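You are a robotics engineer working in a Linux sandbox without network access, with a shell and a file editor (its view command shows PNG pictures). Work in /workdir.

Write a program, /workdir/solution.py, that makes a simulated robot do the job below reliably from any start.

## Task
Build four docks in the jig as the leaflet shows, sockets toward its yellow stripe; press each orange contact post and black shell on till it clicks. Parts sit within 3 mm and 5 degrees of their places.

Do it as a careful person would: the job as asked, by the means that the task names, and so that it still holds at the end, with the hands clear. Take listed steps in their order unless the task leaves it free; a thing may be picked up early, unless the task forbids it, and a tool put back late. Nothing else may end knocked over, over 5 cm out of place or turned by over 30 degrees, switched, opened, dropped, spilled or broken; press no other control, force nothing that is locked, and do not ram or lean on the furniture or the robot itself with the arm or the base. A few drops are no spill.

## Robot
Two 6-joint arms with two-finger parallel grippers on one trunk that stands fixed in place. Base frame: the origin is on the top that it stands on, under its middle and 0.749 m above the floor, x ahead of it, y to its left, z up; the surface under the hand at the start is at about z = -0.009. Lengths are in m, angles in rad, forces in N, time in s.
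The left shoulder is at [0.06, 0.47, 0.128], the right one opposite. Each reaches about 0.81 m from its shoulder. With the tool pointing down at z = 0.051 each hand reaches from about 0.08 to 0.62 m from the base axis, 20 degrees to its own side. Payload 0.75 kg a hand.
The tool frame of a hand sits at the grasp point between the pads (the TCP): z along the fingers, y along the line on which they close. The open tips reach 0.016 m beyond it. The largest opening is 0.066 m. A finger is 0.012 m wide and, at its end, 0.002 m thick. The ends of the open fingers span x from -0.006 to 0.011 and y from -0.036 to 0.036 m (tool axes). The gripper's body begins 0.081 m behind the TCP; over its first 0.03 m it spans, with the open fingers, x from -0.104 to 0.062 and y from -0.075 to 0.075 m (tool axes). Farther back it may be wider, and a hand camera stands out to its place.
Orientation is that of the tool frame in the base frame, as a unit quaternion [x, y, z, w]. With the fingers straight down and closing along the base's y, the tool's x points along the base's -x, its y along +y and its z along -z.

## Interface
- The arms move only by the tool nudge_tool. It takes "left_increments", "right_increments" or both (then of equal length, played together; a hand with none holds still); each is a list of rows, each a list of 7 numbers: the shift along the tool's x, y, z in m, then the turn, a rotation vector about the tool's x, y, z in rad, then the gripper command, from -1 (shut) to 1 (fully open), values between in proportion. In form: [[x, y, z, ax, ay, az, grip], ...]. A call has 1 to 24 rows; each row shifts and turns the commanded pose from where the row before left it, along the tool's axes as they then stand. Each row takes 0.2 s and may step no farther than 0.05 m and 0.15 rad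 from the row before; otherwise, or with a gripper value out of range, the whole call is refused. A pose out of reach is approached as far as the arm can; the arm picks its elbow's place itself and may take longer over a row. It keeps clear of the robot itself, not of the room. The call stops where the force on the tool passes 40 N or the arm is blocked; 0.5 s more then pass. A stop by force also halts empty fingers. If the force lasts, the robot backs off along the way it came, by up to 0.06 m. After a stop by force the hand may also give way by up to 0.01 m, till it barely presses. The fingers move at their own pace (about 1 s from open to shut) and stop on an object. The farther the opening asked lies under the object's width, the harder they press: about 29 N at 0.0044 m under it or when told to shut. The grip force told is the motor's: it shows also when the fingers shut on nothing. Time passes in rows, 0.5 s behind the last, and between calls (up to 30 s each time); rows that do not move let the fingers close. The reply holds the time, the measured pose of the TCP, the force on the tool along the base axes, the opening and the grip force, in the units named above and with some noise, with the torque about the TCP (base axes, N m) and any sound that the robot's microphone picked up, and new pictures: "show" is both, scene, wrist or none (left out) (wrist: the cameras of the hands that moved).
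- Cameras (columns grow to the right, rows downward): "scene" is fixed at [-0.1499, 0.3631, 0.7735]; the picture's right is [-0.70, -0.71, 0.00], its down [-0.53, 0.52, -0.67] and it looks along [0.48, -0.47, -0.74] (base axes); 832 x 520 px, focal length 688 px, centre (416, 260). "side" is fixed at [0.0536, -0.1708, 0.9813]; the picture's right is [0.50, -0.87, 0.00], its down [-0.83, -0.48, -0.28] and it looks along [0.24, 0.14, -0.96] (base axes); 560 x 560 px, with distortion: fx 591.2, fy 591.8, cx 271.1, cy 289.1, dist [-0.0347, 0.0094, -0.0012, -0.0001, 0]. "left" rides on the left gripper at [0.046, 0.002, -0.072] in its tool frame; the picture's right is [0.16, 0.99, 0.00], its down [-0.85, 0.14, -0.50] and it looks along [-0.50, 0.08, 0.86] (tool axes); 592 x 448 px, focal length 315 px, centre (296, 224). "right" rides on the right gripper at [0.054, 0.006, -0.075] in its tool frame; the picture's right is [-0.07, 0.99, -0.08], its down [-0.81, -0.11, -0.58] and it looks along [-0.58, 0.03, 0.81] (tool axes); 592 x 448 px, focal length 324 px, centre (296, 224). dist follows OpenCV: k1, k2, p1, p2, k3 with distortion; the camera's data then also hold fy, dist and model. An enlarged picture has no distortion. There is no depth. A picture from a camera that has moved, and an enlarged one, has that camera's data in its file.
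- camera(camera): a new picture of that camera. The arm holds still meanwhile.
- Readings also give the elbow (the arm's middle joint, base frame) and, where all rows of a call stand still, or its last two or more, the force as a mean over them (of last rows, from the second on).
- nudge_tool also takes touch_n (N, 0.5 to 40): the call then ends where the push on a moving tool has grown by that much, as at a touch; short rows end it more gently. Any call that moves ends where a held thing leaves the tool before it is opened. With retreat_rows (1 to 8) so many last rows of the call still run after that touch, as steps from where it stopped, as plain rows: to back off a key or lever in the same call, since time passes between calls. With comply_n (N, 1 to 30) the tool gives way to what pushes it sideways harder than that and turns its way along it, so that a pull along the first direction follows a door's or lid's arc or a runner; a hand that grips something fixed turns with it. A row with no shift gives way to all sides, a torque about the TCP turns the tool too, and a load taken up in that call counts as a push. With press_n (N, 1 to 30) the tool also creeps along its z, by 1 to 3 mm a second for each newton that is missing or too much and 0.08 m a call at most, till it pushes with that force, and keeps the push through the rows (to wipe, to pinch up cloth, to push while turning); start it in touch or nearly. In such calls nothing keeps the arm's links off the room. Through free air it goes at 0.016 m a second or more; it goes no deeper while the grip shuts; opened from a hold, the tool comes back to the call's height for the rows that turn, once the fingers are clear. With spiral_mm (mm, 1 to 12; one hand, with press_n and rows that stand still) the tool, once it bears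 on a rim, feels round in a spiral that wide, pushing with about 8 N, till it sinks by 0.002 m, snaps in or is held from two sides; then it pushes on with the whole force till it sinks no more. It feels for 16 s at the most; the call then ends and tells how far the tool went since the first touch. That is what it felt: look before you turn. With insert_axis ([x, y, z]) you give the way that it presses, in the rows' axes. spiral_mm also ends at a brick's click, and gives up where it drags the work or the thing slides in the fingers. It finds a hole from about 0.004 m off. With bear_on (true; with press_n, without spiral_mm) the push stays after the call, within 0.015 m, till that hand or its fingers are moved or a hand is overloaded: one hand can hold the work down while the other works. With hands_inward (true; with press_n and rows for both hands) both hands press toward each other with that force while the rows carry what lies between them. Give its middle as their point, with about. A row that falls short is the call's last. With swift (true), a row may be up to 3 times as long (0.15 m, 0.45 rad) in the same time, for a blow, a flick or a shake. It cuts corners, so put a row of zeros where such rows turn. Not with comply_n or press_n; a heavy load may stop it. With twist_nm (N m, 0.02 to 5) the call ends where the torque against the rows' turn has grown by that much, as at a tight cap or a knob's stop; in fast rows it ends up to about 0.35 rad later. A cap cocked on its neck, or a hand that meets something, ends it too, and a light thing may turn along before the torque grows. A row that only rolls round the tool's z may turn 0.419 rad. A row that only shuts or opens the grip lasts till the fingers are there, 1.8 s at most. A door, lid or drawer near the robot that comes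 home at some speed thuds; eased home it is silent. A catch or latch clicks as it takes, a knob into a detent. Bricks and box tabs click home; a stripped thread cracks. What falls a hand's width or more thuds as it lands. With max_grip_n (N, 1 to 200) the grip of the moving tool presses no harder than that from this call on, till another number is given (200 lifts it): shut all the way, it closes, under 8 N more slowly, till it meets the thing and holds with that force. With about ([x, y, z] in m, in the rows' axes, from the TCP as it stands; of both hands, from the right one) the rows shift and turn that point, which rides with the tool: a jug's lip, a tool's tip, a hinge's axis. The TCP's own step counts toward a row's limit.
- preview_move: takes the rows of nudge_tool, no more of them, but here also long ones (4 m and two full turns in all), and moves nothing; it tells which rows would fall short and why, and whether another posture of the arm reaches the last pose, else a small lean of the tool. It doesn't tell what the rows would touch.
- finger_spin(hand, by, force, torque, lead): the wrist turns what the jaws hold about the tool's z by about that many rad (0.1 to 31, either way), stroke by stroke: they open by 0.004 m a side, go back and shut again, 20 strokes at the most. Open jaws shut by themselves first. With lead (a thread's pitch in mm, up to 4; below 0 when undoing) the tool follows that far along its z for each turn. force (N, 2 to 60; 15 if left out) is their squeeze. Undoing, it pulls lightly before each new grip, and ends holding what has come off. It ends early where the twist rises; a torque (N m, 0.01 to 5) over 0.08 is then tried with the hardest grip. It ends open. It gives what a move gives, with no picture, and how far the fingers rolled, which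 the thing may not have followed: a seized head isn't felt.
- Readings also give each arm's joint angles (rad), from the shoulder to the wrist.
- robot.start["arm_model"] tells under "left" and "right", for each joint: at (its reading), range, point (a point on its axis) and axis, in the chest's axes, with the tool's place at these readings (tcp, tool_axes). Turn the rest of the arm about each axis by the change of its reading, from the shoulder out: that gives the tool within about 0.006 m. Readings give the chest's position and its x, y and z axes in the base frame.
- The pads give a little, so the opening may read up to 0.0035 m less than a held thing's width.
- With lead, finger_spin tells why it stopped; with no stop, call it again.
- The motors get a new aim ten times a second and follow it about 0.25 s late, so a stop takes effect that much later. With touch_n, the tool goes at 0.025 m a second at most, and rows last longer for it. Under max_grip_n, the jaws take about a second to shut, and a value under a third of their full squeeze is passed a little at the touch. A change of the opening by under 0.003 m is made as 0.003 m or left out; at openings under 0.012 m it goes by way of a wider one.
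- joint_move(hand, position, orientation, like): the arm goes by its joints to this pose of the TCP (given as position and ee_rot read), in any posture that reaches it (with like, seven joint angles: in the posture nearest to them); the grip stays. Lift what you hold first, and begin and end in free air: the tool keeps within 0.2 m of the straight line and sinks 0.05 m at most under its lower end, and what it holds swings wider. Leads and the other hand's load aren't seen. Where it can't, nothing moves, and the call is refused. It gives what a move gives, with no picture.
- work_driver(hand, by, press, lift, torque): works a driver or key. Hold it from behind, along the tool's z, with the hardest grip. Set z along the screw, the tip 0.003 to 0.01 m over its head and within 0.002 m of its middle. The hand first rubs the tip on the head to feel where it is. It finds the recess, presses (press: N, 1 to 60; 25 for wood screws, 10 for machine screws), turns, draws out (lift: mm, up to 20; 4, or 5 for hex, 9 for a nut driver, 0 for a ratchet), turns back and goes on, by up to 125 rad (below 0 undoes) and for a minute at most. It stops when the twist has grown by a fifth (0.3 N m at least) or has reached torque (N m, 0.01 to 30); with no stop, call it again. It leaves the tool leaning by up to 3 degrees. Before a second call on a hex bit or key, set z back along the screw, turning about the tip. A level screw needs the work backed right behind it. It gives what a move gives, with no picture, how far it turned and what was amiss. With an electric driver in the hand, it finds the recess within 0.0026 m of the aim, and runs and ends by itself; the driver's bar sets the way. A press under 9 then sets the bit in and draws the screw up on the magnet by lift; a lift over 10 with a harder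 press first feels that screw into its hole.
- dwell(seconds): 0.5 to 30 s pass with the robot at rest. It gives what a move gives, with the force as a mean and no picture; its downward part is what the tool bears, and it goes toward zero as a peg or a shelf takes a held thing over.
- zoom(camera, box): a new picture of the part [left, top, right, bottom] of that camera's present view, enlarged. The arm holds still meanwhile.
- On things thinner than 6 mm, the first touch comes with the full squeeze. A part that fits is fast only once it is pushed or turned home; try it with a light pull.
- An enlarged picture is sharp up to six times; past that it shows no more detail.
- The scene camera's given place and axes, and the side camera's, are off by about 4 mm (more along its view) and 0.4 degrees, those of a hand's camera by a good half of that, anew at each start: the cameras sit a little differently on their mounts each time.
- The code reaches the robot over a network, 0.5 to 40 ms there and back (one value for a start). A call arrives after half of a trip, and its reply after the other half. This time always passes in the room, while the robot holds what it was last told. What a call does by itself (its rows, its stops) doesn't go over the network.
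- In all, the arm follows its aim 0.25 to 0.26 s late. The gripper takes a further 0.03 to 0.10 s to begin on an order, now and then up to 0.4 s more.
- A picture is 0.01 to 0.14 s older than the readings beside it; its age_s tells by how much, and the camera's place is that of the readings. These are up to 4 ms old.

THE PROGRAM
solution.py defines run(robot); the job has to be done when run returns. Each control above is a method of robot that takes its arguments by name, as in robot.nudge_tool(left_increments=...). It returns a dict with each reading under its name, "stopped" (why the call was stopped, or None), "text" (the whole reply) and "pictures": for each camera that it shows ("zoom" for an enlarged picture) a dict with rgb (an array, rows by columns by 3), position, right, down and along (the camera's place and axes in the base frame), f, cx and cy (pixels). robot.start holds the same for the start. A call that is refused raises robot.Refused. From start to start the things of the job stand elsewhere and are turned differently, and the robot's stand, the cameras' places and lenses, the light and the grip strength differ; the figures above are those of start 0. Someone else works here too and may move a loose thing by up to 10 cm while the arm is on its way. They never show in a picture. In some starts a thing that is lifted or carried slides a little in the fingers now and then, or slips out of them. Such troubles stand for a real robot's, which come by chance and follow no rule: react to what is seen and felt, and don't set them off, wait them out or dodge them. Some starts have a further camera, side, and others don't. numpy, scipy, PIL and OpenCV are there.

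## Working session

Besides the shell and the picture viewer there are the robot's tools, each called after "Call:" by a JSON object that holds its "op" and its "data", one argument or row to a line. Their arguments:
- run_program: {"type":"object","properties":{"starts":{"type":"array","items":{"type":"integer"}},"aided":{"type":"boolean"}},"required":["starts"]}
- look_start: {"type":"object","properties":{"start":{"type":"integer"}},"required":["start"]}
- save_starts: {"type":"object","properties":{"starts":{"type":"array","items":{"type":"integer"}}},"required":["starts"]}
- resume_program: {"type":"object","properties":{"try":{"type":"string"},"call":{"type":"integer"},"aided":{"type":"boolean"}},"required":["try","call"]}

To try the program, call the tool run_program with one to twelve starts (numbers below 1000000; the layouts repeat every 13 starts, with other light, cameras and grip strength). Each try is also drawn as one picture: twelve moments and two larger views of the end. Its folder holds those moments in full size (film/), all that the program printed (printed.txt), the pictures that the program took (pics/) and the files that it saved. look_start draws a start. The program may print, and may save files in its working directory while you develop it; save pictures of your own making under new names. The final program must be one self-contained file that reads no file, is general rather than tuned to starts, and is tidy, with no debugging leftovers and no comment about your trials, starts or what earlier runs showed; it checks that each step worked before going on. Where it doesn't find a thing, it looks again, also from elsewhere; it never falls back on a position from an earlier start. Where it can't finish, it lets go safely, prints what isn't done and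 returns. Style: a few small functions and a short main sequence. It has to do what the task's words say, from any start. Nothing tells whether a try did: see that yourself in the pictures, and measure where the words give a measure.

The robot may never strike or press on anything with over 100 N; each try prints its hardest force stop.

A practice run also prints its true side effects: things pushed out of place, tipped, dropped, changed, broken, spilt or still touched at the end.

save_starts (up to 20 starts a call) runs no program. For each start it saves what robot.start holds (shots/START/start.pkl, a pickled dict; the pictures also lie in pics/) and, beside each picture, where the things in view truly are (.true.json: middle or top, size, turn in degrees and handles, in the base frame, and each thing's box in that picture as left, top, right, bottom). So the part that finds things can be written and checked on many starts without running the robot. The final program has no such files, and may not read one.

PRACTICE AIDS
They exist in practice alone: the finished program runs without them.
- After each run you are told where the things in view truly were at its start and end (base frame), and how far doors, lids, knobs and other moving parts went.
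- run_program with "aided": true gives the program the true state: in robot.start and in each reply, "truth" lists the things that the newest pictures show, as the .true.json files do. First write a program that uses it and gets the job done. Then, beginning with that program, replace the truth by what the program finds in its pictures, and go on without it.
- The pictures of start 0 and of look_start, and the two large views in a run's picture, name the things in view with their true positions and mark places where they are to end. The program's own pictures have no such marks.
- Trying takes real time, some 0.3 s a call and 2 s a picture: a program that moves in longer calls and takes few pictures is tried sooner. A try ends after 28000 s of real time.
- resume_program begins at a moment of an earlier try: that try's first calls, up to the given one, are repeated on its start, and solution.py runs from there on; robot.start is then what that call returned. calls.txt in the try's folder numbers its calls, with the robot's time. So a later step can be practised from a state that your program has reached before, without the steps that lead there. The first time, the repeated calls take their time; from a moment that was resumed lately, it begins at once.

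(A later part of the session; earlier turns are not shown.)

Call:
{"op": "run_program", "data": {
  "starts": [500,501,502,503,504,505,506,507,508,509]
}}

```text
start 500: the program ran to its end; ended at 2976 s after 1288 calls; force stops 0; side effects: none; picture: runs/050_start500/film.png
truly, at the start (base frame, m): base plate middle [0.188, 0.191, 0.013], turned -148.0 degrees; circuit board middle [0.316, 0.045, 0.015], turned -97.0 degrees; ring weight middle [0.268, 0.092, 0.007], turned -16.0 degrees; base plate middle [0.209, 0.252, 0.013], turned -109.0 degrees; circuit board middle [0.308, -0.021, 0.015], turned -97.0 degrees; ring weight middle [0.239, 0.039, 0.007], turned -140.0 degrees; base plate middle [0.268, 0.154, 0.013], turned -6.0 degrees; circuit board middle [0.301, -0.087, 0.015], turned -97.0 degrees; ring weight middle [0.246, -0.19, 0.007], turned -175.0 degrees; base plate middle [0.335, 0.225, 0.013], turned 40.0 degrees; circuit board middle [0.293, -0.153, 0.015], turned -97.0 degrees; ring weight middle [0.231, -0.013, 0.007], turned 176.0 degrees; contact post middle [0.258, -0.067, 0.008], turned 141.0 degrees; dock shell middle [0.133, -0.259, 0.023], turned -93.0 degrees; contact post middle [0.197, -0.204, 0.008], turned 132.0 degrees; dock shell middle [0.178, -0.336, 0.023], turned -15.0 degrees
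truly, at the end (base frame, m): base plate middle [0.168, 0.066, 0.026], turned -97.0 degrees; circuit board middle [0.169, 0.065, 0.026], turned -97.0 degrees; ring weight middle [0.179, 0.065, 0.027], turned 16.0 degrees; base plate middle [0.152, -0.071, 0.026], turned -97.0 degrees; circuit board middle [0.161, -0.004, 0.026], turned -97.0 degrees; ring weight middle [0.171, -0.004, 0.027], turned -46.0 degrees; base plate middle [0.144, -0.138, 0.026], turned -97.0 degrees; circuit board middle [0.144, -0.138, 0.026], turned -97.0 degrees; ring weight middle [0.153, -0.139, 0.027], turned 177.0 degrees; base plate middle [0.16, -0.003, 0.026], turned -97.0 degrees; circuit board middle [0.153, -0.071, 0.026], turned -97.0 degrees; ring weight middle [0.162, -0.072, 0.027], turned -156.0 degrees; contact post middle [0.16, 0.066, 0.041], turned 83.0 degrees; dock shell middle [0.144, -0.138, 0.039], turned -97.0 degrees; contact post middle [0.135, -0.137, 0.041], turned 83.0 degrees; dock shell middle [0.168, 0.066, 0.039], turned -97.0 degrees
Setback: the right arm stopped: stopped in row 4 (right hand): the held thing left the tool; the commanded pose is now the measured one.
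Dock 1 is done.
Dock 2 is done.
Dock 3 is done.
Dock 4 is done.

start 501: the program ran to its end; ended at 2876 s after 1263 calls; force stops 0; side effects: none; picture: runs/050_start501/film.png
truly, at the start (base frame, m): base plate middle [0.263, 0.23, 0.007], turned 118.0 degrees; circuit board middle [0.393, 0.143, 0.009], turned -86.0 degrees; ring weight middle [0.344, 0.19, 0.001], turned 167.0 degrees; base plate middle [0.239, 0.457, 0.001], turned -144.0 degrees; circuit board middle [0.399, 0.073, 0.009], turned -86.0 degrees; ring weight middle [0.324, 0.143, 0.005], turned -86.0 degrees; base plate middle [0.341, 0.252, 0.007], turned 180.0 degrees; circuit board middle [0.404, 0.003, 0.009], turned -86.0 degrees; ring weight middle [0.327, 0.099, 0.005], turned -86.0 degrees; base plate middle [0.389, 0.323, 0.007], turned -84.0 degrees; circuit board middle [0.409, -0.067, 0.009], turned -86.0 degrees; ring weight middle [0.343, -0.024, 0.005], turned 111.0 degrees; contact post middle [0.307, 0.177, 0.002], turned 62.0 degrees; dock shell middle [0.284, -0.181, 0.018], turned -53.0 degrees; contact post middle [0.354, -0.065, 0.002], turned -150.0 degrees; dock shell middle [0.288, -0.265, 0.018], turned 178.0 degrees
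truly, at the end (base frame, m): base plate middle [0.241, 0.061, 0.021], turned -86.0 degrees; circuit board middle [0.236, 0.133, 0.021], turned -85.0 degrees; ring weight middle [0.246, 0.133, 0.022], turned 153.0 degrees; base plate middle [0.252, -0.083, 0.021], turned -86.0 degrees; circuit board middle [0.248, -0.01, 0.021], turned -86.0 degrees; ring weight middle [0.252, 0.063, 0.022], turned -66.0 degrees; base plate middle [0.236, 0.133, 0.021], turned -86.0 degrees; circuit board middle [0.254, -0.082, 0.021], turned -86.0 degrees; ring weight middle [0.258, -0.009, 0.022], turned -85.0 degrees; base plate middle [0.247, -0.01, 0.021], turned -86.0 degrees; circuit board middle [0.243, 0.062, 0.021], turned -86.0 degrees; ring weight middle [0.263, -0.082, 0.022], turned 176.0 degrees; contact post middle [0.239, -0.011, 0.036], turned 94.0 degrees; dock shell middle [0.241, 0.061, 0.035], turned -85.0 degrees; contact post middle [0.244, -0.083, 0.036], turned 94.0 degrees; dock shell middle [0.236, 0.133, 0.035], turned -86.0 degrees
Dock 1 is done.
Dock 2 is done.
Dock 3 is done.
Dock 4 is done.

start 502: the program ran to its end; ended at 2508 s after 1141 calls; force stops 0; side effects: none; picture: runs/050_start502/film.png
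truly, at the start (base frame, m): base plate middle [0.295, 0.168, 0.015], turned 142.0 degrees; circuit board middle [0.426, 0.04, 0.017], turned -97.0 degrees; ring weight middle [0.364, 0.098, 0.013], turned -97.0 degrees; base plate middle [0.333, 0.24, 0.015], turned 175.0 degrees; circuit board middle [0.418, -0.03, 0.017], turned -97.0 degrees; ring weight middle [0.369, 0.04, 0.009], turned 151.0 degrees; base plate middle [0.383, 0.15, 0.015], turned -70.0 degrees; circuit board middle [0.41, -0.099, 0.017], turned -97.0 degrees; ring weight middle [0.344, 0.024, 0.009], turned -62.0 degrees; base plate middle [0.432, 0.23, 0.015], turned -48.0 degrees; circuit board middle [0.402, -0.168, 0.017], turned -97.0 degrees; ring weight middle [0.349, -0.035, 0.013], turned -97.0 degrees; contact post middle [0.359, -0.074, 0.01], turned -141.0 degrees; dock shell middle [0.245, -0.263, 0.026], turned 151.0 degrees; contact post middle [0.327, -0.132, 0.021], turned 71.0 degrees; dock shell middle [0.223, -0.354, 0.026], turned 78.0 degrees
truly, at the end (base frame, m): base plate middle [0.246, -0.153, 0.028], turned -97.0 degrees; circuit board middle [0.264, -0.01, 0.029], turned -97.0 degrees; ring weight middle [0.281, 0.06, 0.029], turned -96.0 degrees; base plate middle [0.254, -0.081, 0.028], turned -97.0 degrees; circuit board middle [0.254, -0.081, 0.029], turned -97.0 degrees; ring weight middle [0.273, -0.012, 0.029], turned -179.0 degrees; base plate middle [0.271, 0.061, 0.028], turned -97.0 degrees; circuit board middle [0.246, -0.153, 0.029], turned -98.0 degrees; ring weight middle [0.265, -0.083, 0.029], turned 21.0 degrees; base plate middle [0.262, -0.01, 0.028], turned -97.0 degrees; circuit board middle [0.271, 0.061, 0.029], turned -97.0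 degrees; ring weight middle [0.257, -0.153, 0.029], turned -3.0 degrees; contact post middle [0.254, -0.009, 0.044], turned 83.0 degrees; dock shell middle [0.271, 0.061, 0.043], turned -97.0 degrees; contact post middle [0.262, 0.062, 0.044], turned 84.0 degrees; dock shell middle [0.246, -0.153, 0.043], turned -97.0 degrees
Setback: a post is not where it was.
Dock 1 is done.
Dock 2 is done.
Dock 3 is done.
Dock 4 is done.

start 503: the program ran to its end; ended at 2513 s after 1105 calls; force stops 0; side effects: none; picture: runs/050_start503/film.png
truly, at the start (base frame, m): base plate middle [0.219, 0.169, 0.007], turned 31.0 degrees; circuit board middle [0.351, 0.068, 0.009], turned -90.0 degrees; ring weight middle [0.294, 0.103, 0.001], turned 60.0 degrees; base plate middle [0.22, 0.258, 0.007], turned -97.0 degrees; circuit board middle [0.344, 0.004, 0.009], turned -56.0 degrees; ring weight middle [0.283, 0.074, 0.005], turned -90.0 degrees; base plate middle [0.311, 0.161, 0.007], turned 119.0 degrees; circuit board middle [0.35, -0.069, 0.009], turned -90.0 degrees; ring weight middle [0.283, 0.031, 0.005], turned -90.0 degrees; base plate middle [0.319, 0.265, 0.007], turned -83.0 degrees; circuit board middle [0.362, -0.142, 0.009], turned 59.0 degrees; ring weight middle [0.286, -0.028, 0.001], turned 46.0 degrees; contact post middle [0.295, -0.117, 0.002], turned -82.0 degrees; dock shell middle [0.214, -0.247, 0.018], turned 86.0 degrees; contact post middle [0.298, -0.091, 0.002], turned 158.0 degrees; dock shell middle [0.212, -0.324, 0.018], turned -8.0 degrees
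truly, at the end (base frame, m): base plate middle [0.196, -0.138, 0.02], turned -90.0 degrees; circuit board middle [0.198, 0.071, 0.021], turned -90.0 degrees; ring weight middle [0.207, 0.072, 0.021], turned -111.0 degrees; base plate middle [0.196, 0.002, 0.02], turned -90.0 degrees; circuit board middle [0.196, -0.069, 0.021], turned -91.0 degrees; ring weight middle [0.207, 0.003, 0.021], turned -89.0 degrees; base plate middle [0.196, -0.069, 0.02], turned -90.0 degrees; circuit board middle [0.198, -0.138, 0.021], turned -90.0 degrees; ring weight middle [0.207, -0.138, 0.021], turned 137.0 degrees; contact post middle [0.187, 0.003, 0.036], turned 90.0 degrees; dock shell middle [0.196, 0.072, 0.034], turned -90.0 degrees; contact post middle [0.187, -0.069, 0.036], turned -91.0 degrees; dock shell middle [0.196, -0.138, 0.034], turned -91.0 degrees; contact post middle [0.188, -0.138, 0.036], turned -90.0 degrees; dock shell middle [0.196, -0.069, 0.034], turned -90.0 degrees; contact post middle [0.188, 0.071, 0.036], turned 90.0 degrees
Dock 1 is done.
Dock 2 is done.
Dock 3 is done.
Dock 4 is done.

start 504: the program ran to its end; ended at 3543 s after 1577 calls; force stops 0; side effects: none; picture: runs/050_start504/film.png
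truly, at the start (base frame, m): base plate middle [0.226, 0.179, 0.01], turned -29.0 degrees; circuit board middle [0.374, 0.11, 0.012], turned 119.0 degrees; ring weight middle [0.335, 0.148, 0.005], turned 173.0 degrees; base plate middle [0.253, 0.27, 0.01], turned -72.0 degrees; circuit board middle [0.393, 0.042, 0.012], turned -72.0 degrees; ring weight middle [0.305, 0.116, 0.005], turned -95.0 degrees; base plate middle [0.306, 0.207, 0.01], turned 127.0 degrees; circuit board middle [0.403, -0.025, 0.012], turned -81.0 degrees; ring weight middle [0.323, 0.061, 0.008], turned -81.0 degrees; base plate middle [0.36, 0.313, 0.012], turned 120.0 degrees; circuit board middle [0.413, -0.091, 0.012], turned -81.0 degrees; ring weight middle [0.34, 0.034, 0.005], turned 109.0 degrees; contact post middle [0.342, -0.207, 0.005], turned -128.0 degrees; dock shell middle [0.275, -0.209, 0.021], turned -31.0 degrees; contact post middle [0.327, -0.002, 0.005], turned -137.0 degrees; dock shell middle [0.29, -0.299, 0.021], turned 103.0 degrees
truly, at the end (base frame, m): base plate middle [0.232, 0.087, 0.023], turned -81.0 degrees; circuit board middle [0.232, 0.087, 0.024], turned -81.0 degrees; ring weight middle [0.243, 0.088, 0.024], turned 168.0 degrees; base plate middle [0.264, -0.117, 0.023], turned -81.0 degrees; circuit board middle [0.243, 0.018, 0.024], turned -81.0 degrees; ring weight middle [0.253, 0.02, 0.024], turned -57.0 degrees; base plate middle [0.253, -0.049, 0.023], turned -81.0 degrees; circuit board middle [0.253, -0.05, 0.024], turned -81.0 degrees; ring weight middle [0.263, -0.048, 0.024], turned -75.0 degrees; base plate middle [0.242, 0.019, 0.023], turned -81.0 degrees; circuit board middle [0.264, -0.117, 0.024], turned -81.0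 degrees; ring weight middle [0.275, -0.115, 0.024], turned -161.0 degrees; contact post middle [0.223, 0.085, 0.038], turned -80.0 degrees; dock shell middle [0.253, -0.05, 0.037], turned -82.0 degrees; contact post middle [0.234, 0.017, 0.038], turned -81.0 degrees; dock shell middle [0.232, 0.087, 0.037], turned -81.0 degrees
Setback: a post did not click.
Setback: a board was not gripped.
Dock 1 is done.
Dock 2 is done.
Dock 3 is done.
Dock 4 is done.

start 505: the program ran to its end; ended at 2541 s after 1154 calls; force stops 0; side effects: none; picture: runs/050_start505/film.png
truly, at the start (base frame, m): base plate middle [0.276, 0.203, 0.011], turned -118.0 degrees; circuit board middle [0.405, 0.093, 0.013], turned -93.0 degrees; ring weight middle [0.348, 0.132, 0.005], turned 168.0 degrees; base plate middle [0.272, 0.28, 0.011], turned -96.0 degrees; circuit board middle [0.401, 0.025, 0.013], turned -93.0 degrees; ring weight middle [0.338, 0.103, 0.009], turned -93.0 degrees; base plate middle [0.365, 0.2, 0.011], turned 143.0 degrees; circuit board middle [0.397, -0.053, 0.013], turned 114.0 degrees; ring weight middle [0.335, 0.059, 0.009], turned -93.0 degrees; base plate middle [0.412, 0.274, 0.011], turned 170.0 degrees; circuit board middle [0.393, -0.113, 0.013], turned -93.0 degrees; ring weight middle [0.332, 0.015, 0.009], turned -93.0 degrees; contact post middle [0.161, -0.191, 0.0], turned -20.0 degrees; dock shell middle [0.248, -0.226, 0.022], turned 48.0 degrees; contact post middle [0.309, -0.079, 0.018], turned -100.0 degrees; dock shell middle [0.22, -0.3, 0.022], turned 111.0 degrees
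truly, at the end (base frame, m): base plate middle [0.251, 0.105, 0.025], turned -93.0 degrees; circuit board middle [0.248, 0.034, 0.025], turned -93.0 degrees; ring weight middle [0.262, 0.104, 0.026], turned -137.0 degrees; base plate middle [0.238, -0.107, 0.025], turned -93.0 degrees; circuit board middle [0.253, 0.105, 0.025], turned -93.0 degrees; ring weight middle [0.252, -0.037, 0.026], turned -92.0 degrees; base plate middle [0.242, -0.037, 0.025], turned -93.0 degrees; circuit board middle [0.238, -0.108, 0.025], turned -93.0 degrees; ring weight middle [0.258, 0.034, 0.026], turned -94.0 degrees; base plate middle [0.247, 0.034, 0.025], turned -93.0 degrees; circuit board middle [0.242, -0.036, 0.025], turned -93.0 degrees; ring weight middle [0.248, -0.108, 0.026], turned -73.0 degrees; contact post middle [0.239, 0.034, 0.04], turned -93.0 degrees; dock shell middle [0.251, 0.105, 0.039], turned -94.0 degrees; contact post middle [0.243, 0.106, 0.04], turned -93.0 degrees; dock shell middle [0.238, -0.107, 0.039], turned -93.0 degrees
Dock 1 is done.
Dock 2 is done.
Dock 3 is done.
Dock 4 is done.

start 506: the program ran to its end; ended at 2584 s after 1176 calls; force stops 0; side effects: none; picture: runs/050_start506/film.png
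truly, at the start (base frame, m): base plate middle [0.186, 0.202, 0.015], turned 104.0 degrees; circuit board middle [0.366, 0.128, 0.018], turned -77.0 degrees; ring weight middle [0.286, 0.163, 0.013], turned -77.0 degrees; base plate middle [0.185, 0.285, 0.015], turned -119.0 degrees; circuit board middle [0.381, 0.059, 0.018], turned -77.0 degrees; ring weight middle [0.302, 0.134, 0.009], turned 129.0 degrees; base plate middle [0.316, 0.229, 0.015], turned -100.0 degrees; circuit board middle [0.397, -0.011, 0.018], turned -77.0 degrees; ring weight middle [0.315, 0.087, 0.009], turned -109.0 degrees; base plate middle [0.32, 0.332, 0.015], turned 33.0 degrees; circuit board middle [0.412, -0.08, 0.018], turned -77.0 degrees; ring weight middle [0.316, 0.03, 0.013], turned -77.0 degrees; contact post middle [0.312, -0.03, 0.01], turned -165.0 degrees; dock shell middle [0.281, -0.224, 0.027], turned -61.0 degrees; contact post middle [0.389, -0.147, 0.01], turned -29.0 degrees; dock shell middle [0.285, -0.31, 0.027], turned 96.0 degrees
truly, at the end (base frame, m): base plate middle [0.24, -0.048, 0.029], turned -77.0 degrees; circuit board middle [0.208, 0.095, 0.03], turned -77.0 degrees; ring weight middle [0.234, 0.026, 0.03], turned -80.0 degrees; base plate middle [0.257, -0.119, 0.029], turned -77.0 degrees; circuit board middle [0.225, 0.024, 0.03], turned -77.0 degrees; ring weight middle [0.218, 0.097, 0.03], turned 79.0 degrees; base plate middle [0.207, 0.095, 0.029], turned -77.0 degrees; circuit board middle [0.241, -0.049, 0.03], turned -77.0 degrees; ring weight middle [0.251, -0.046, 0.03], turned -168.0 degrees; base plate middle [0.224, 0.023, 0.029], turned -77.0 degrees; circuit board middle [0.257, -0.119, 0.03], turned -77.0 degrees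; ring weight middle [0.267, -0.117, 0.03], turned -55.0 degrees; contact post middle [0.215, 0.022, 0.045], turned -77.0 degrees; dock shell middle [0.257, -0.119, 0.044], turned -77.0 degrees; contact post middle [0.231, -0.051, 0.045], turned 103.0 degrees; dock shell middle [0.207, 0.095, 0.044], turned -77.0 degrees
Dock 1 is done.
Dock 2 is done.
Dock 3 is done.
Dock 4 is done.

start 507: the program ran to its end; ended at 2728 s after 1228 calls; force stops 0; side effects: none; picture: runs/050_start507/film.png
truly, at the start (base frame, m): base plate middle [0.25, 0.165, 0.006], turned -108.0 degrees; circuit board middle [0.41, 0.063, 0.008], turned -83.0 degrees; ring weight middle [0.33, 0.122, 0.0], turned -154.0 degrees; base plate middle [0.276, 0.243, 0.006], turned -29.0 degrees; circuit board middle [0.418, -0.005, 0.008], turned -83.0 degrees; ring weight middle [0.342, 0.061, 0.004], turned -83.0 degrees; base plate middle [0.354, 0.167, 0.006], turned -109.0 degrees; circuit board middle [0.426, -0.073, 0.008], turned -83.0 degrees; ring weight middle [0.333, 0.029, 0.0], turned -47.0 degrees; base plate middle [0.369, 0.239, 0.006], turned -66.0 degrees; circuit board middle [0.435, -0.141, 0.008], turned -83.0 degrees; ring weight middle [0.355, -0.009, 0.0], turned -35.0 degrees; contact post middle [0.354, -0.09, 0.013], turned 96.0 degrees; dock shell middle [0.315, -0.267, 0.017], turned -49.0 degrees; contact post middle [0.38, -0.126, 0.001], turned 176.0 degrees; dock shell middle [0.302, -0.343, 0.017], turned 90.0 degrees
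truly, at the end (base frame, m): base plate middle [0.257, 0.047, 0.019], turned -83.0 degrees; circuit board middle [0.257, 0.047, 0.02], turned -83.0 degrees; ring weight middle [0.267, 0.048, 0.02], turned -60.0 degrees; base plate middle [0.282, -0.163, 0.019], turned -83.0 degrees; circuit board middle [0.266, -0.024, 0.02], turned -83.0 degrees; ring weight middle [0.275, -0.022, 0.02], turned -83.0 degrees; base plate middle [0.274, -0.093, 0.019], turned -83.0 degrees; circuit board middle [0.274, -0.092, 0.02], turned -83.0 degrees; ring weight middle [0.284, -0.091, 0.02], turned -15.0 degrees; base plate middle [0.265, -0.023, 0.019], turned -83.0 degrees; circuit board middle [0.282, -0.163, 0.02], turned -83.0 degrees; ring weight middle [0.292, -0.162, 0.02], turned 57.0 degrees; contact post middle [0.248, 0.046, 0.035], turned 97.0 degrees; dock shell middle [0.265, -0.023, 0.034], turned -83.0 degrees; contact post middle [0.256, -0.025, 0.035], turned 97.0 degrees; dock shell middle [0.282, -0.163, 0.034], turned -83.0 degrees
Setback: a shell is not where it was.
Setback: a plate is not in its seat.
Dock 1 is done.
Dock 2 is done.
Dock 3 is done.
Dock 4 is done.

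start 508: the program ran to its end; ended at 2570 s after 1136 calls; force stops 0; side effects: none; picture: runs/050_start508/film.png
truly, at the start (base frame, m): base plate middle [0.248, 0.194, 0.013], turned -99.0 degrees; circuit board middle [0.399, 0.103, 0.015], turned -87.0 degrees; ring weight middle [0.33, 0.149, 0.011], turned -87.0 degrees; base plate middle [0.253, 0.291, 0.013], turned 132.0 degrees; circuit board middle [0.403, 0.035, 0.015], turned -87.0 degrees; ring weight middle [0.332, 0.105, 0.011], turned -87.0 degrees; base plate middle [0.366, 0.195, 0.013], turned -152.0 degrees; circuit board middle [0.401, -0.031, 0.015], turned -122.0 degrees; ring weight middle [0.348, 0.049, 0.007], turned -50.0 degrees; base plate middle [0.395, 0.271, 0.013], turned 147.0 degrees; circuit board middle [0.41, -0.101, 0.015], turned -87.0 degrees; ring weight middle [0.337, 0.019, 0.011], turned -87.0 degrees; contact post middle [0.324, -0.011, 0.008], turned -97.0 degrees; dock shell middle [0.266, -0.223, 0.024], turned 81.0 degrees; contact post middle [0.354, -0.059, 0.02], turned 86.0 degrees; dock shell middle [0.276, -0.308, 0.024], turned -113.0 degrees
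truly, at the end (base frame, m): base plate middle [0.247, 0.098, 0.026], turned -87.0 degrees; circuit board middle [0.247, 0.098, 0.027], turned -87.0 degrees; ring weight middle [0.257, 0.098, 0.027], turned -89.0 degrees; base plate middle [0.254, -0.042, 0.026], turned -87.0 degrees; circuit board middle [0.252, 0.029, 0.027], turned -86.0 degrees; ring weight middle [0.261, 0.03, 0.027], turned -85.0 degrees; base plate middle [0.258, -0.111, 0.026], turned -87.0 degrees; circuit board middle [0.259, -0.111, 0.027], turned -87.0 degrees; ring weight middle [0.264, -0.041, 0.027], turned -20.0 degrees; base plate middle [0.251, 0.029, 0.026], turned -87.0 degrees; circuit board middle [0.255, -0.042, 0.027], turned -87.0 degrees; ring weight middle [0.268, -0.11, 0.027], turned -75.0 degrees; contact post middle [0.242, 0.029, 0.041], turned -85.0 degrees; dock shell middle [0.247, 0.098, 0.04], turned -88.0 degrees; contact post middle [0.237, 0.098, 0.041], turned 95.0 degrees; dock shell middle [0.251, 0.029, 0.04], turned -87.0 degrees
Dock 1 is done.
Dock 2 is done.
Dock 3 is done.
Dock 4 is done.

start 509: the program ran to its end; ended at 6944 s after 2762 calls; force stops 0; side effects: none; picture: runs/050_start509/film.png
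truly, at the start (base frame, m): base plate middle [0.288, 0.128, 0.012], turned -174.0 degrees; circuit board middle [0.423, 0.042, 0.014], turned -84.0 degrees; ring weight middle [0.342, 0.093, 0.009], turned 4.0 degrees; base plate middle [0.266, 0.221, 0.012], turned 64.0 degrees; circuit board middle [0.43, -0.025, 0.014], turned -84.0 degrees; ring weight middle [0.351, 0.058, 0.006], turned 129.0 degrees; base plate middle [0.369, 0.146, 0.012], turned -59.0 degrees; circuit board middle [0.438, -0.092, 0.014], turned -84.0 degrees; ring weight middle [0.361, -0.002, 0.01], turned -84.0 degrees; base plate middle [0.395, 0.221, 0.012], turned -16.0 degrees; circuit board middle [0.445, -0.159, 0.014], turned -84.0 degrees; ring weight middle [0.366, -0.045, 0.01], turned -84.0 degrees; contact post middle [0.353, -0.083, 0.007], turned -174.0 degrees; dock shell middle [0.334, -0.285, 0.023], turned -101.0 degrees; contact post middle [0.364, -0.137, 0.018], turned 91.0 degrees; dock shell middle [0.3, -0.358, 0.023], turned -57.0 degrees
truly, at the end (base frame, m): base plate middle [0.295, -0.178, 0.025], turned -84.0 degrees; circuit board middle [0.271, 0.028, 0.026], turned -84.0 degrees; ring weight middle [0.342, 0.093, 0.008], turned 4.0 degrees; base plate middle [0.3, -0.039, 0.027], turned -95.0 degrees; circuit board middle [0.43, -0.025, 0.014], turned -84.0 degrees; ring weight middle [0.281, 0.029, 0.026], turned -173.0 degrees; base plate middle [0.271, 0.028, 0.025], turned -84.0 degrees; circuit board middle [0.289, -0.11, 0.026], turned -83.0 degrees; ring weight middle [0.298, -0.108, 0.026], turned -56.0 degrees; base plate middle [0.287, -0.11, 0.025], turned -83.0 degrees; circuit board middle [0.295, -0.178, 0.026], turned -84.0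 degrees; ring weight middle [0.304, -0.177, 0.026], turned -81.0 degrees; contact post middle [0.353, -0.083, 0.007], turned -174.0 degrees; dock shell middle [0.295, -0.178, 0.039], turned -84.0 degrees; contact post middle [0.262, 0.027, 0.04], turned 97.0 degrees; dock shell middle [0.3, -0.358, 0.023], turned -57.0 degrees
Setback: a shell is not where it was.
Setback: the left arm stopped: stopped in row 24 (left hand): the held thing left the tool; the commanded pose is now the measured one.
Setback: no plate was found.
Setback: no plate was found.
Setback: no plate was found.
Setback: no plate was found.
Setback: no plate was found.
Dock 1 is done.
Dock 2 lacks its plate, lacks its board, lacks its ring, lacks its post, lacks its shell.
Dock 3 is done.
Dock 4 is done.
```

```bash
cd /workdir; md5sum solution.py solution_050.py; ls runs | tail -15; cat runs/050_start509/printed.txt; wc -l src/*
```

```text
5d9cc3c71161a113054121fde7406a70  solution.py
5d9cc3c71161a113054121fde7406a70  solution_050.py
044_start412
045_start412
046_start412
047_start412
049_start412
050_start500
050_start501
050_start502
050_start503
050_start504
050_start505
050_start506
050_start507
050_start508
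050_start509
Setback: a shell is not where it was.
Setback: the left arm stopped: stopped in row 24 (left hand): the held thing left the tool; the commanded pose is now the measured one.
Setback: no plate was found.
Setback: no plate was found.
Setback: no plate was found.
Setback: no plate was found.
Setback: no plate was found.
Dock 1 is done.
Dock 2 lacks its plate, lacks its board, lacks its ring, lacks its post, lacks its shell.
Dock 3 is done.
Dock 4 is done.
   92 src/a_geom.py
  154 src/b_shapes.py
  160 src/c_view.py
  264 src/d_arm.py
   90 src/e_calib.py
  297 src/f_bench.py
  165 src/g_plan.py
  435 src/h_hand.py
 1657 total
```

```bash
cd /workdir; cat src/f_bench.py
```

```text
# ---------------------------------------------------------------- the parts

@dataclass(eq=False)
class Grip:
    hand: np.ndarray      # in the part's frame
    width: float
    cost: float
    ledge: bool = False   # whether the part has a ledge just under the fingertips


@dataclass(eq=False)
class Kind:
    name: str
    shape: Shape
    colour: str     # it is spotted by a patch of this colour,
    patch: tuple    # which has this place on it
    breadth: int    # and about this breadth
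    lies: list      # the ways in which it may lie
    grips: list     # the ways in which it may be held
    seats: list     # its poses in a nest, which are all as good
    lead: float     # how far above its seat it begins to engage
    aim: float      # how well it must be lined up by then
    on: int = 0     # the part of the dock that it goes on
    clicks: bool = False


@dataclass(eq=False)
class Part:
    kind: Kind
    pose: np.ndarray

    @property
    def middle(self):
        return apply(self.pose, self.kind.shape.middle)

    @property
    def corners(self):
        return apply(self.pose, self.kind.shape.corners)


def bedded(frame, kind):
    """A part's pose, made level and set at the height of its seat."""
    return shift(*frame[:2, 3], kind.seats[0][2, 3]) @ turn(z=yaw_of(frame))


def yawed(tilt, step, span=360):
    """A tilt, turned about the vertical in steps; all three in degrees."""
    return [turn(z=yaw * DEG) @ turn(*np.multiply(tilt, DEG)) for yaw in range(0, span, step)]


def kinds_of_parts(scale):
    """The five kinds of parts, in the leaflet's order."""
    def grips(width, y, z, lean, yaws=(90, 270), rolls=(0,), cost=0.0, ledge=False):
        return [Grip(shift(0, y * scale, z * scale + 4 * abs(np.sin(pitch))) @ turn(z=yaw * DEG)
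                     @ turn(x=roll * DEG) @ turn(y=pitch), width * scale, cost + 0.4 * abs(roll), ledge)
                for yaw in yaws for roll in rolls for pitch in np.arange(-lean, lean + 1, 8) * DEG]

    def lying(width, spin, closing, cost):
        return [Grip(shift(z=16 * scale) @ turn(z=(spin + face) * DEG) @ turn(x=90 * DEG) @ turn(z=(closing + yaw) * DEG)
                     @ shift(z=-1) @ turn(y=pitch * DEG), width * scale, cost)
                for face in (0, 180) for yaw in (0, 180) for pitch in range(-32, 33, 16)]

    def seats(y, z, step=360):
        return [shift(0, y * scale, z * scale) @ spun for spun in yawed((), step)]

    lying_post = lying(13.2, 0, 90, 0) + lying(8.5, 90, 90, 0) + lying(31, 0, 0, 2) + lying(31, 90, 0, 2)
    toppled_post = yawed([90], 10) + yawed([0, 90], 10)
    toppled_shell = [lie for tilt in ([0, 100], [0, -100], [95], [-95]) for lie in yawed(tilt, 8)]
    return [Kind("plate", plate_shape(scale), "yellow", (2.9, 25.7, 2.5), 5, lies=yawed((), 6),
                 grips=grips(35.8, 0, 5.9, 24, ledge=True), seats=seats(0, 0), lead=2.4, aim=0.4),
            Kind("board", board_shape(scale), "green", (0, 4, 7), 25, lies=yawed((), 6),
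                 grips=grips(15.1, -8.41, 4, 32), seats=seats(0, 5.3), lead=13.6, aim=0.7),
            Kind("ring", ring_shape(scale), "yellow", (0, 0, 5), 15, lies=[turn(), *yawed([90], 15, 180)],
                 grips=grips(18.1, 0, 3, 48, range(0, 360, 30)), seats=seats(10.55, 6.7, 30), lead=12.2, aim=0.6),
            Kind("post", post_shape(scale), "orange", (0, 0, 16), 9, lies=yawed((), 10, 180) + toppled_post,
                 grips=grips(13.2, 0, 14, 48) + grips(8.5, 0, 15, 48, (0, 180), cost=3) + lying_post,
                 seats=seats(-8.41, 7.9, 180), lead=7.2, aim=0.35, on=1, clicks=True),
            Kind("shell", shell_shape(scale), "black", (0, 0, 18), 45, lies=yawed((), 6) + toppled_shell,
                 grips=grips(39, 0, 15, 48, rolls=(0, -10, 10)) + grips(59, 0, 22, 52, (0, 180), cost=3),
                 seats=seats(0, 2.5), lead=7.0, aim=0.4, clicks=True)]


class Bench:
    """What is known of the work place, in the jig's frame."""

    def __init__(self, robot):
        self.arms = [Arm(robot, "left"), Arm(robot, "right")]
        self.scale = calibrate(self.arms)
        self.jig, self.kinds = jig_shape(self.scale), kinds_of_parts(self.scale)
        self.tray, self.leaflet, self.robot = tray_shape(self.scale), leaflet_shape(self.scale), robot_shape(self.arms)
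        self.nests = [shift(x * self.scale) for x in NESTS]
        self.loose, self.docks = [], [[] for _ in NESTS]
        self.clicks = set()   # the nests and kinds of the parts that were heard to click
        self.jolted = set()   # the nests whose dock came out of place after it was closed
        self.busy = None      # the arm that is out
        self.tried = []       # the arms and poses used since the last part went in

    @property
    def parts(self):
        return sum(self.docks, self.loose)

    @property
    def fixtures(self):
        return [(self.robot, self.arms[0].base), *((shape, np.eye(4)) for shape in (self.leaflet, self.tray, self.jig))]

    def knows(self, part):
        near = 0.5 * part.kind.shape.radius + 2
        return any(other.kind is part.kind and norm(other.middle - part.middle) < near for other in self.parts)

    def forget(self, part):
        self.loose = [other for other in self.loose if other is not part]

    def enrol(self, part, nest):
        """Counts a part as one of a dock."""
        self.forget(part)
        self.docks[nest].append(Part(part.kind, bedded(part.pose, part.kind)))
        self.tried = []

    def stock(self, kind):
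        return [part for part in self.loose if part.kind is kind]

    def loose_in(self, nest):
        """The loose parts that reach into a nest."""
        return [part for part in self.loose if (abs(part.corners - self.nests[nest][:3, 3])[:, :2] < (23, 33)).all(1).any()]

    def lacking(self, nest):
        return [kind for kind in self.kinds if all(part.kind is not kind for part in self.docks[nest])]

    def from_pole(self, places):
        return places[..., :2] - self.arms[0].base[:2, 3]

    def floor(self, place):
        """The height of the jig, the tray or the table at a place."""
        x, y = np.divide(place[:2], self.scale)
        return self.scale * (0 if abs(x) < 145 and abs(y) < 49 else TRAY if abs(x) < 341 and -56 < y < 199 else TABLE)

    def around(self, place, reach, *but):
        """The shapes and poses of the parts near a place."""
        return [(part.kind.shape, part.pose) for part in self.parts if part not in but and norm(part.middle - place) < reach]

    def skyline(self, way, reach):
        """The height of what stands within reach of each place on a way."""
        tops = np.full(len(way), 3.0)
        for part in self.parts:
            near = norm(way - part.middle[:2], axis=1) < reach + norm((part.corners - part.middle)[:, :2], axis=1).max()
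            tops[near] = np.maximum(tops[near], part.corners[:, 2].max())
        return tops

    def route(self, start, end, radius):
        """Places 5 mm apart on a short way that carries a thing of this radius past tall things rather than over them."""
        def burden(way):
            return (self.skyline(way, 0.6 * radius) + 8).sum() + 1e3 * (norm(self.from_pole(way), axis=1).min() < 160)
        detours = [bends for y in (-75, 75, 125) for bends in ([(end[0], y)], [(start[0], y), (end[0], y)])]
        ways = [np.array([start, *bends, end]) for bends in [[], *detours[:6 if radius else 0]]]
        return min((spaced(way, 5) for way in ways), key=burden)

    def travel(self, arm, goal, hanging=0.0, radius=0.0):
        """Brings a hand and its load to a pose; the other hand makes room, and turns are made away from the pole."""
        if self.busy not in (None, arm):
            self.park()
        self.busy, arm.trim = arm, np.eye(4)
        goal = arm.eased(goal)
        for hand in (arm.hand, goal) * (norm(between(arm.hand, goal)[3:]) > 0.5).item():
            out = self.from_pole(hand[:3, 3])
            if norm(out) < 180:
                place = hand[:2, 3] + unit(out) * (205 - norm(out))
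                self.hop(arm, arm.eased(shift(*place, 60 + hanging) @ turn(z=yaw_of(hand))), hanging, radius)
        self.hop(arm, goal, hanging, radius)

    def face(self, arm, target, distance, yaw=0.0):
        """Brings a hand's camera to bear on a place, with the fingers wide open."""
        arm.opening, arm.trim = WIDE, np.eye(4)
        self.travel(arm, arm.facing(target, distance, yaw))

    def hop(self, arm, goal, hanging, radius):
        """Moves a hand to a pose, just high enough to clear what is in between."""
        start, end, lean = arm.hand[:3, 3], goal[:3, 3], max(tilt_of(arm.hand), tilt_of(goal))
        way = self.route(start[:2], end[:2], radius)
        clear = self.skyline(way, max(radius, 20 + max(arm.width, arm.opening) / 2) + 8 + 170 * lean ** 2) + hanging + 14
        ramps = (clear - 0.7 * abs(lengths(way)[:, None] - lengths(way))).max(1)
        heights = np.maximum(ramps, np.linspace(start[2], end[2], len(way)))
        if heights[0] > start[2] + 3:
            arm.go(arm.eased(shift(z=heights[0] - start[2]) @ arm.hand), pace=12)
        above = arm.eased(shift(z=heights[-1] - end[2]) @ goal) if heights[-1] > end[2] + 3 else goal
        arm.trace(np.c_[way, heights], above, pace=18)
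        if above is not goal:
            arm.go(goal, pace=12)

    def attempt(self, step, *details):
        """Runs a step and tells whether it went well; if not, says why and frees the hand."""
        try:
            step(self, *details)
            return True
        except Trouble as trouble:
            print(f"Setback: {trouble}.")
        with contextlib.suppress(Trouble):
            if self.busy:
                self.busy.withdraw()
        return False

    def park(self):
        """Takes the hand that is out back to its rest."""
        if self.busy:
            self.travel(self.busy, self.busy.base @ self.busy.rest())
            self.busy.jump(self.busy.rest())
            self.busy = None


# ---------------------------------------------------------------- finding the parts

def next_patch(bench, places, mask, eye, kind, tried):
    """The likeliest place in a mask of its colour for one more part of this kind, or None."""
    low, mask = places[0, 0], np.uint8(mask)
    feet = [np.minimum(apply(bench.arms[0].base, piece.reshape(-1, 3)), (1e3, 1e3, 0.6 * eye[2]))
            for piece in bench.robot.pieces]
    known = [part.corners for part in bench.parts if part.kind.colour == kind.colour and part.kind.breadth >= kind.breadth]
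    for corners in (outline(145, 6, 0, y=44.6) * bench.scale, *feet, *known):
        blot(mask, (eye + (corners - eye) * (low[2] - eye[2]) / (corners[:, 2:] - eye[2]) - low)[:, :2], 2)
    _, labels, stats, _ = cv2.connectedComponentsWithStats(mask)
    mask[stats[labels, cv2.CC_STAT_AREA] > 1200 + 8 * kind.breadth ** 2] = 0
    share = cv2.GaussianBlur(cv2.blur(np.float32(mask), (kind.breadth,) * 2), (0, 0), kind.breadth / 5)
    share = np.pad(share[40:-40, 40:-40], 40) * (places[..., 1] < 215 * bench.scale)
    for place in tried:
        cv2.circle(share, np.int32(place - low)[:2].tolist(), max(12, kind.breadth // 2), 0, -1)
    return places[np.unravel_index(share.argmax(), share.shape)] if share.max() > 0.45 else None


def grounded(bench, shape, frame, eye):
    """A pose seen from the eye, laid flat if it nearly is, and brought nearer if it lies under the floor."""
    middle = apply(frame, shape.middle)
    if norm(between(frame, flattened(frame))) * shape.radius < 2:
        frame = pose(flattened(frame)[:3, :3], middle) @ shift(*-shape.middle)
    corners = apply(frame, shape.corners)
    sunk = np.clip(min(map(bench.floor, corners)) - corners[:, 2].min(), 0, 12)
    return shift(*(eye - middle) * sunk / (eye - middle)[2]) @ frame


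def identify(bench, arm, kind, place):
    """The part of this kind whose coloured patch shows at a place, or None."""
    shape, view = kind.shape, arm.look([place], kind.shape.radius + norm(kind.patch - kind.shape.middle) + 10)
    guesses = []
    for lie in kind.lies:
        patch = apply(lie, kind.patch)
        height = bench.floor(place) + patch[2] - apply(lie, shape.corners)[:, 2].min()
        guesses.append(shift(*view.on_level(view.pixels(place), height) - patch) @ lie)
    cover = bench.around(place, 90)
    fits = [view.find(shape, guesses, 0.4 * shape.radius, (10, 10, 6, 0.01, 0.01, 0.2), cover, 6)]
    if 0.35 < fits[0][1] < 0.94:
        starts = [moved(fits[0][0] @ shift(*kind.patch), np.r_[0, 0, 0, 0, 0, yaw * DEG]) for yaw in (0, -8, 8, 180)]
        tilts = [np.r_[0, 0, 0, lean * DEG * spun[:3, 0]] for spun in yawed((), 45) for lean in (12, 25, 40)]
        guesses = [moved(start, tilt) @ inv(shift(*kind.patch))
                   for start in [*starts, guesses[0] @ shift(*kind.patch)] for tilt in [np.zeros(6), *tilts]]
        fits.append(view.find(shape, guesses, 0.4 * shape.radius, (10, 10, 6, 0.2, 0.2, 0.2), cover, 12))
    evidence = [(score - 0.5) * view.edges(shape, found, ())[3].sum() for found, score in fits]
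    found, score = fits[int(evidence[-1] > 1.12 * abs(evidence[0]))]
    corners = apply(found, shape.corners)
    sure = score > 0.72 + 0.14 * np.mean(~view.shows(corners)) + 0.3 * np.mean(~view.frames(view.pixels(corners)))
    return Part(kind, grounded(bench, shape, found, view.camera[:3, 3])) if sure else None


def gauge_grey(arm, view):
    """Measures the tray's colour, if enough of it shows; shells and shadows may darken much of that."""
    tray = level_grid((-325, -45), (325, 185), TRAY)
    seen = view.shows(tray) & ((abs(tray[..., 0]) > 155) | (tray[..., 1] > 58))
    if seen.mean() > 0.1:
        arm.grey = np.percentile(view.colours(tray)[seen], 70, 0)


def scan(bench, arm, target, distance, reach, yaw=0.0):
    """Looks anew at the loose parts within reach of a place."""
    target = np.r_[target[:2], TRAY]
    bench.face(arm, target, distance, yaw)
    view = arm.look()
    gauge_grey(arm, view)
    bench.loose = [part for part in bench.loose if abs(part.middle - target)[:2].max() > reach - part.kind.shape.radius
                   or not view.shows(part.corners).all()]
    for kind in bench.kinds[::-1]:
        places, tried = level_grid(target - reach - 40, target + reach + 40, TRAY + kind.patch[2]), []
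        mask = coloured(view.colours(places) / arm.grey, kind.colour) & view.shows(places)
        while len(tried) < 8 and (place := next_patch(bench, places, mask, view.camera[:3, 3], kind, tried)) is not None:
            tried.append(place)
            part = identify(bench, arm, kind, place)
            if part and not bench.knows(part):
                bench.loose.append(part)


def survey(bench, kinds, yaws=(0, 50, -50)):
    """Looks over the bench, if need be from several sides, till all parts of these kinds are known."""
    likely = [(80, 110), (255, 115), (255, 10)]
    rest = [(200, -90), (70, -90), (75, 10), (390, 20), (380, 130), (170, 170), (0, 170)]
    for yaw, places, arm in itertools.product(yaws, (likely, rest), bench.arms):
        for x, y in places:
            if all(sum(part.kind is kind for part in bench.parts) >= len(NESTS) for kind in kinds):
                return
            bench.attempt(scan, arm, np.array([-arm.side * x, y]) * bench.scale, 290, 135, arm.side * yaw * DEG)
```

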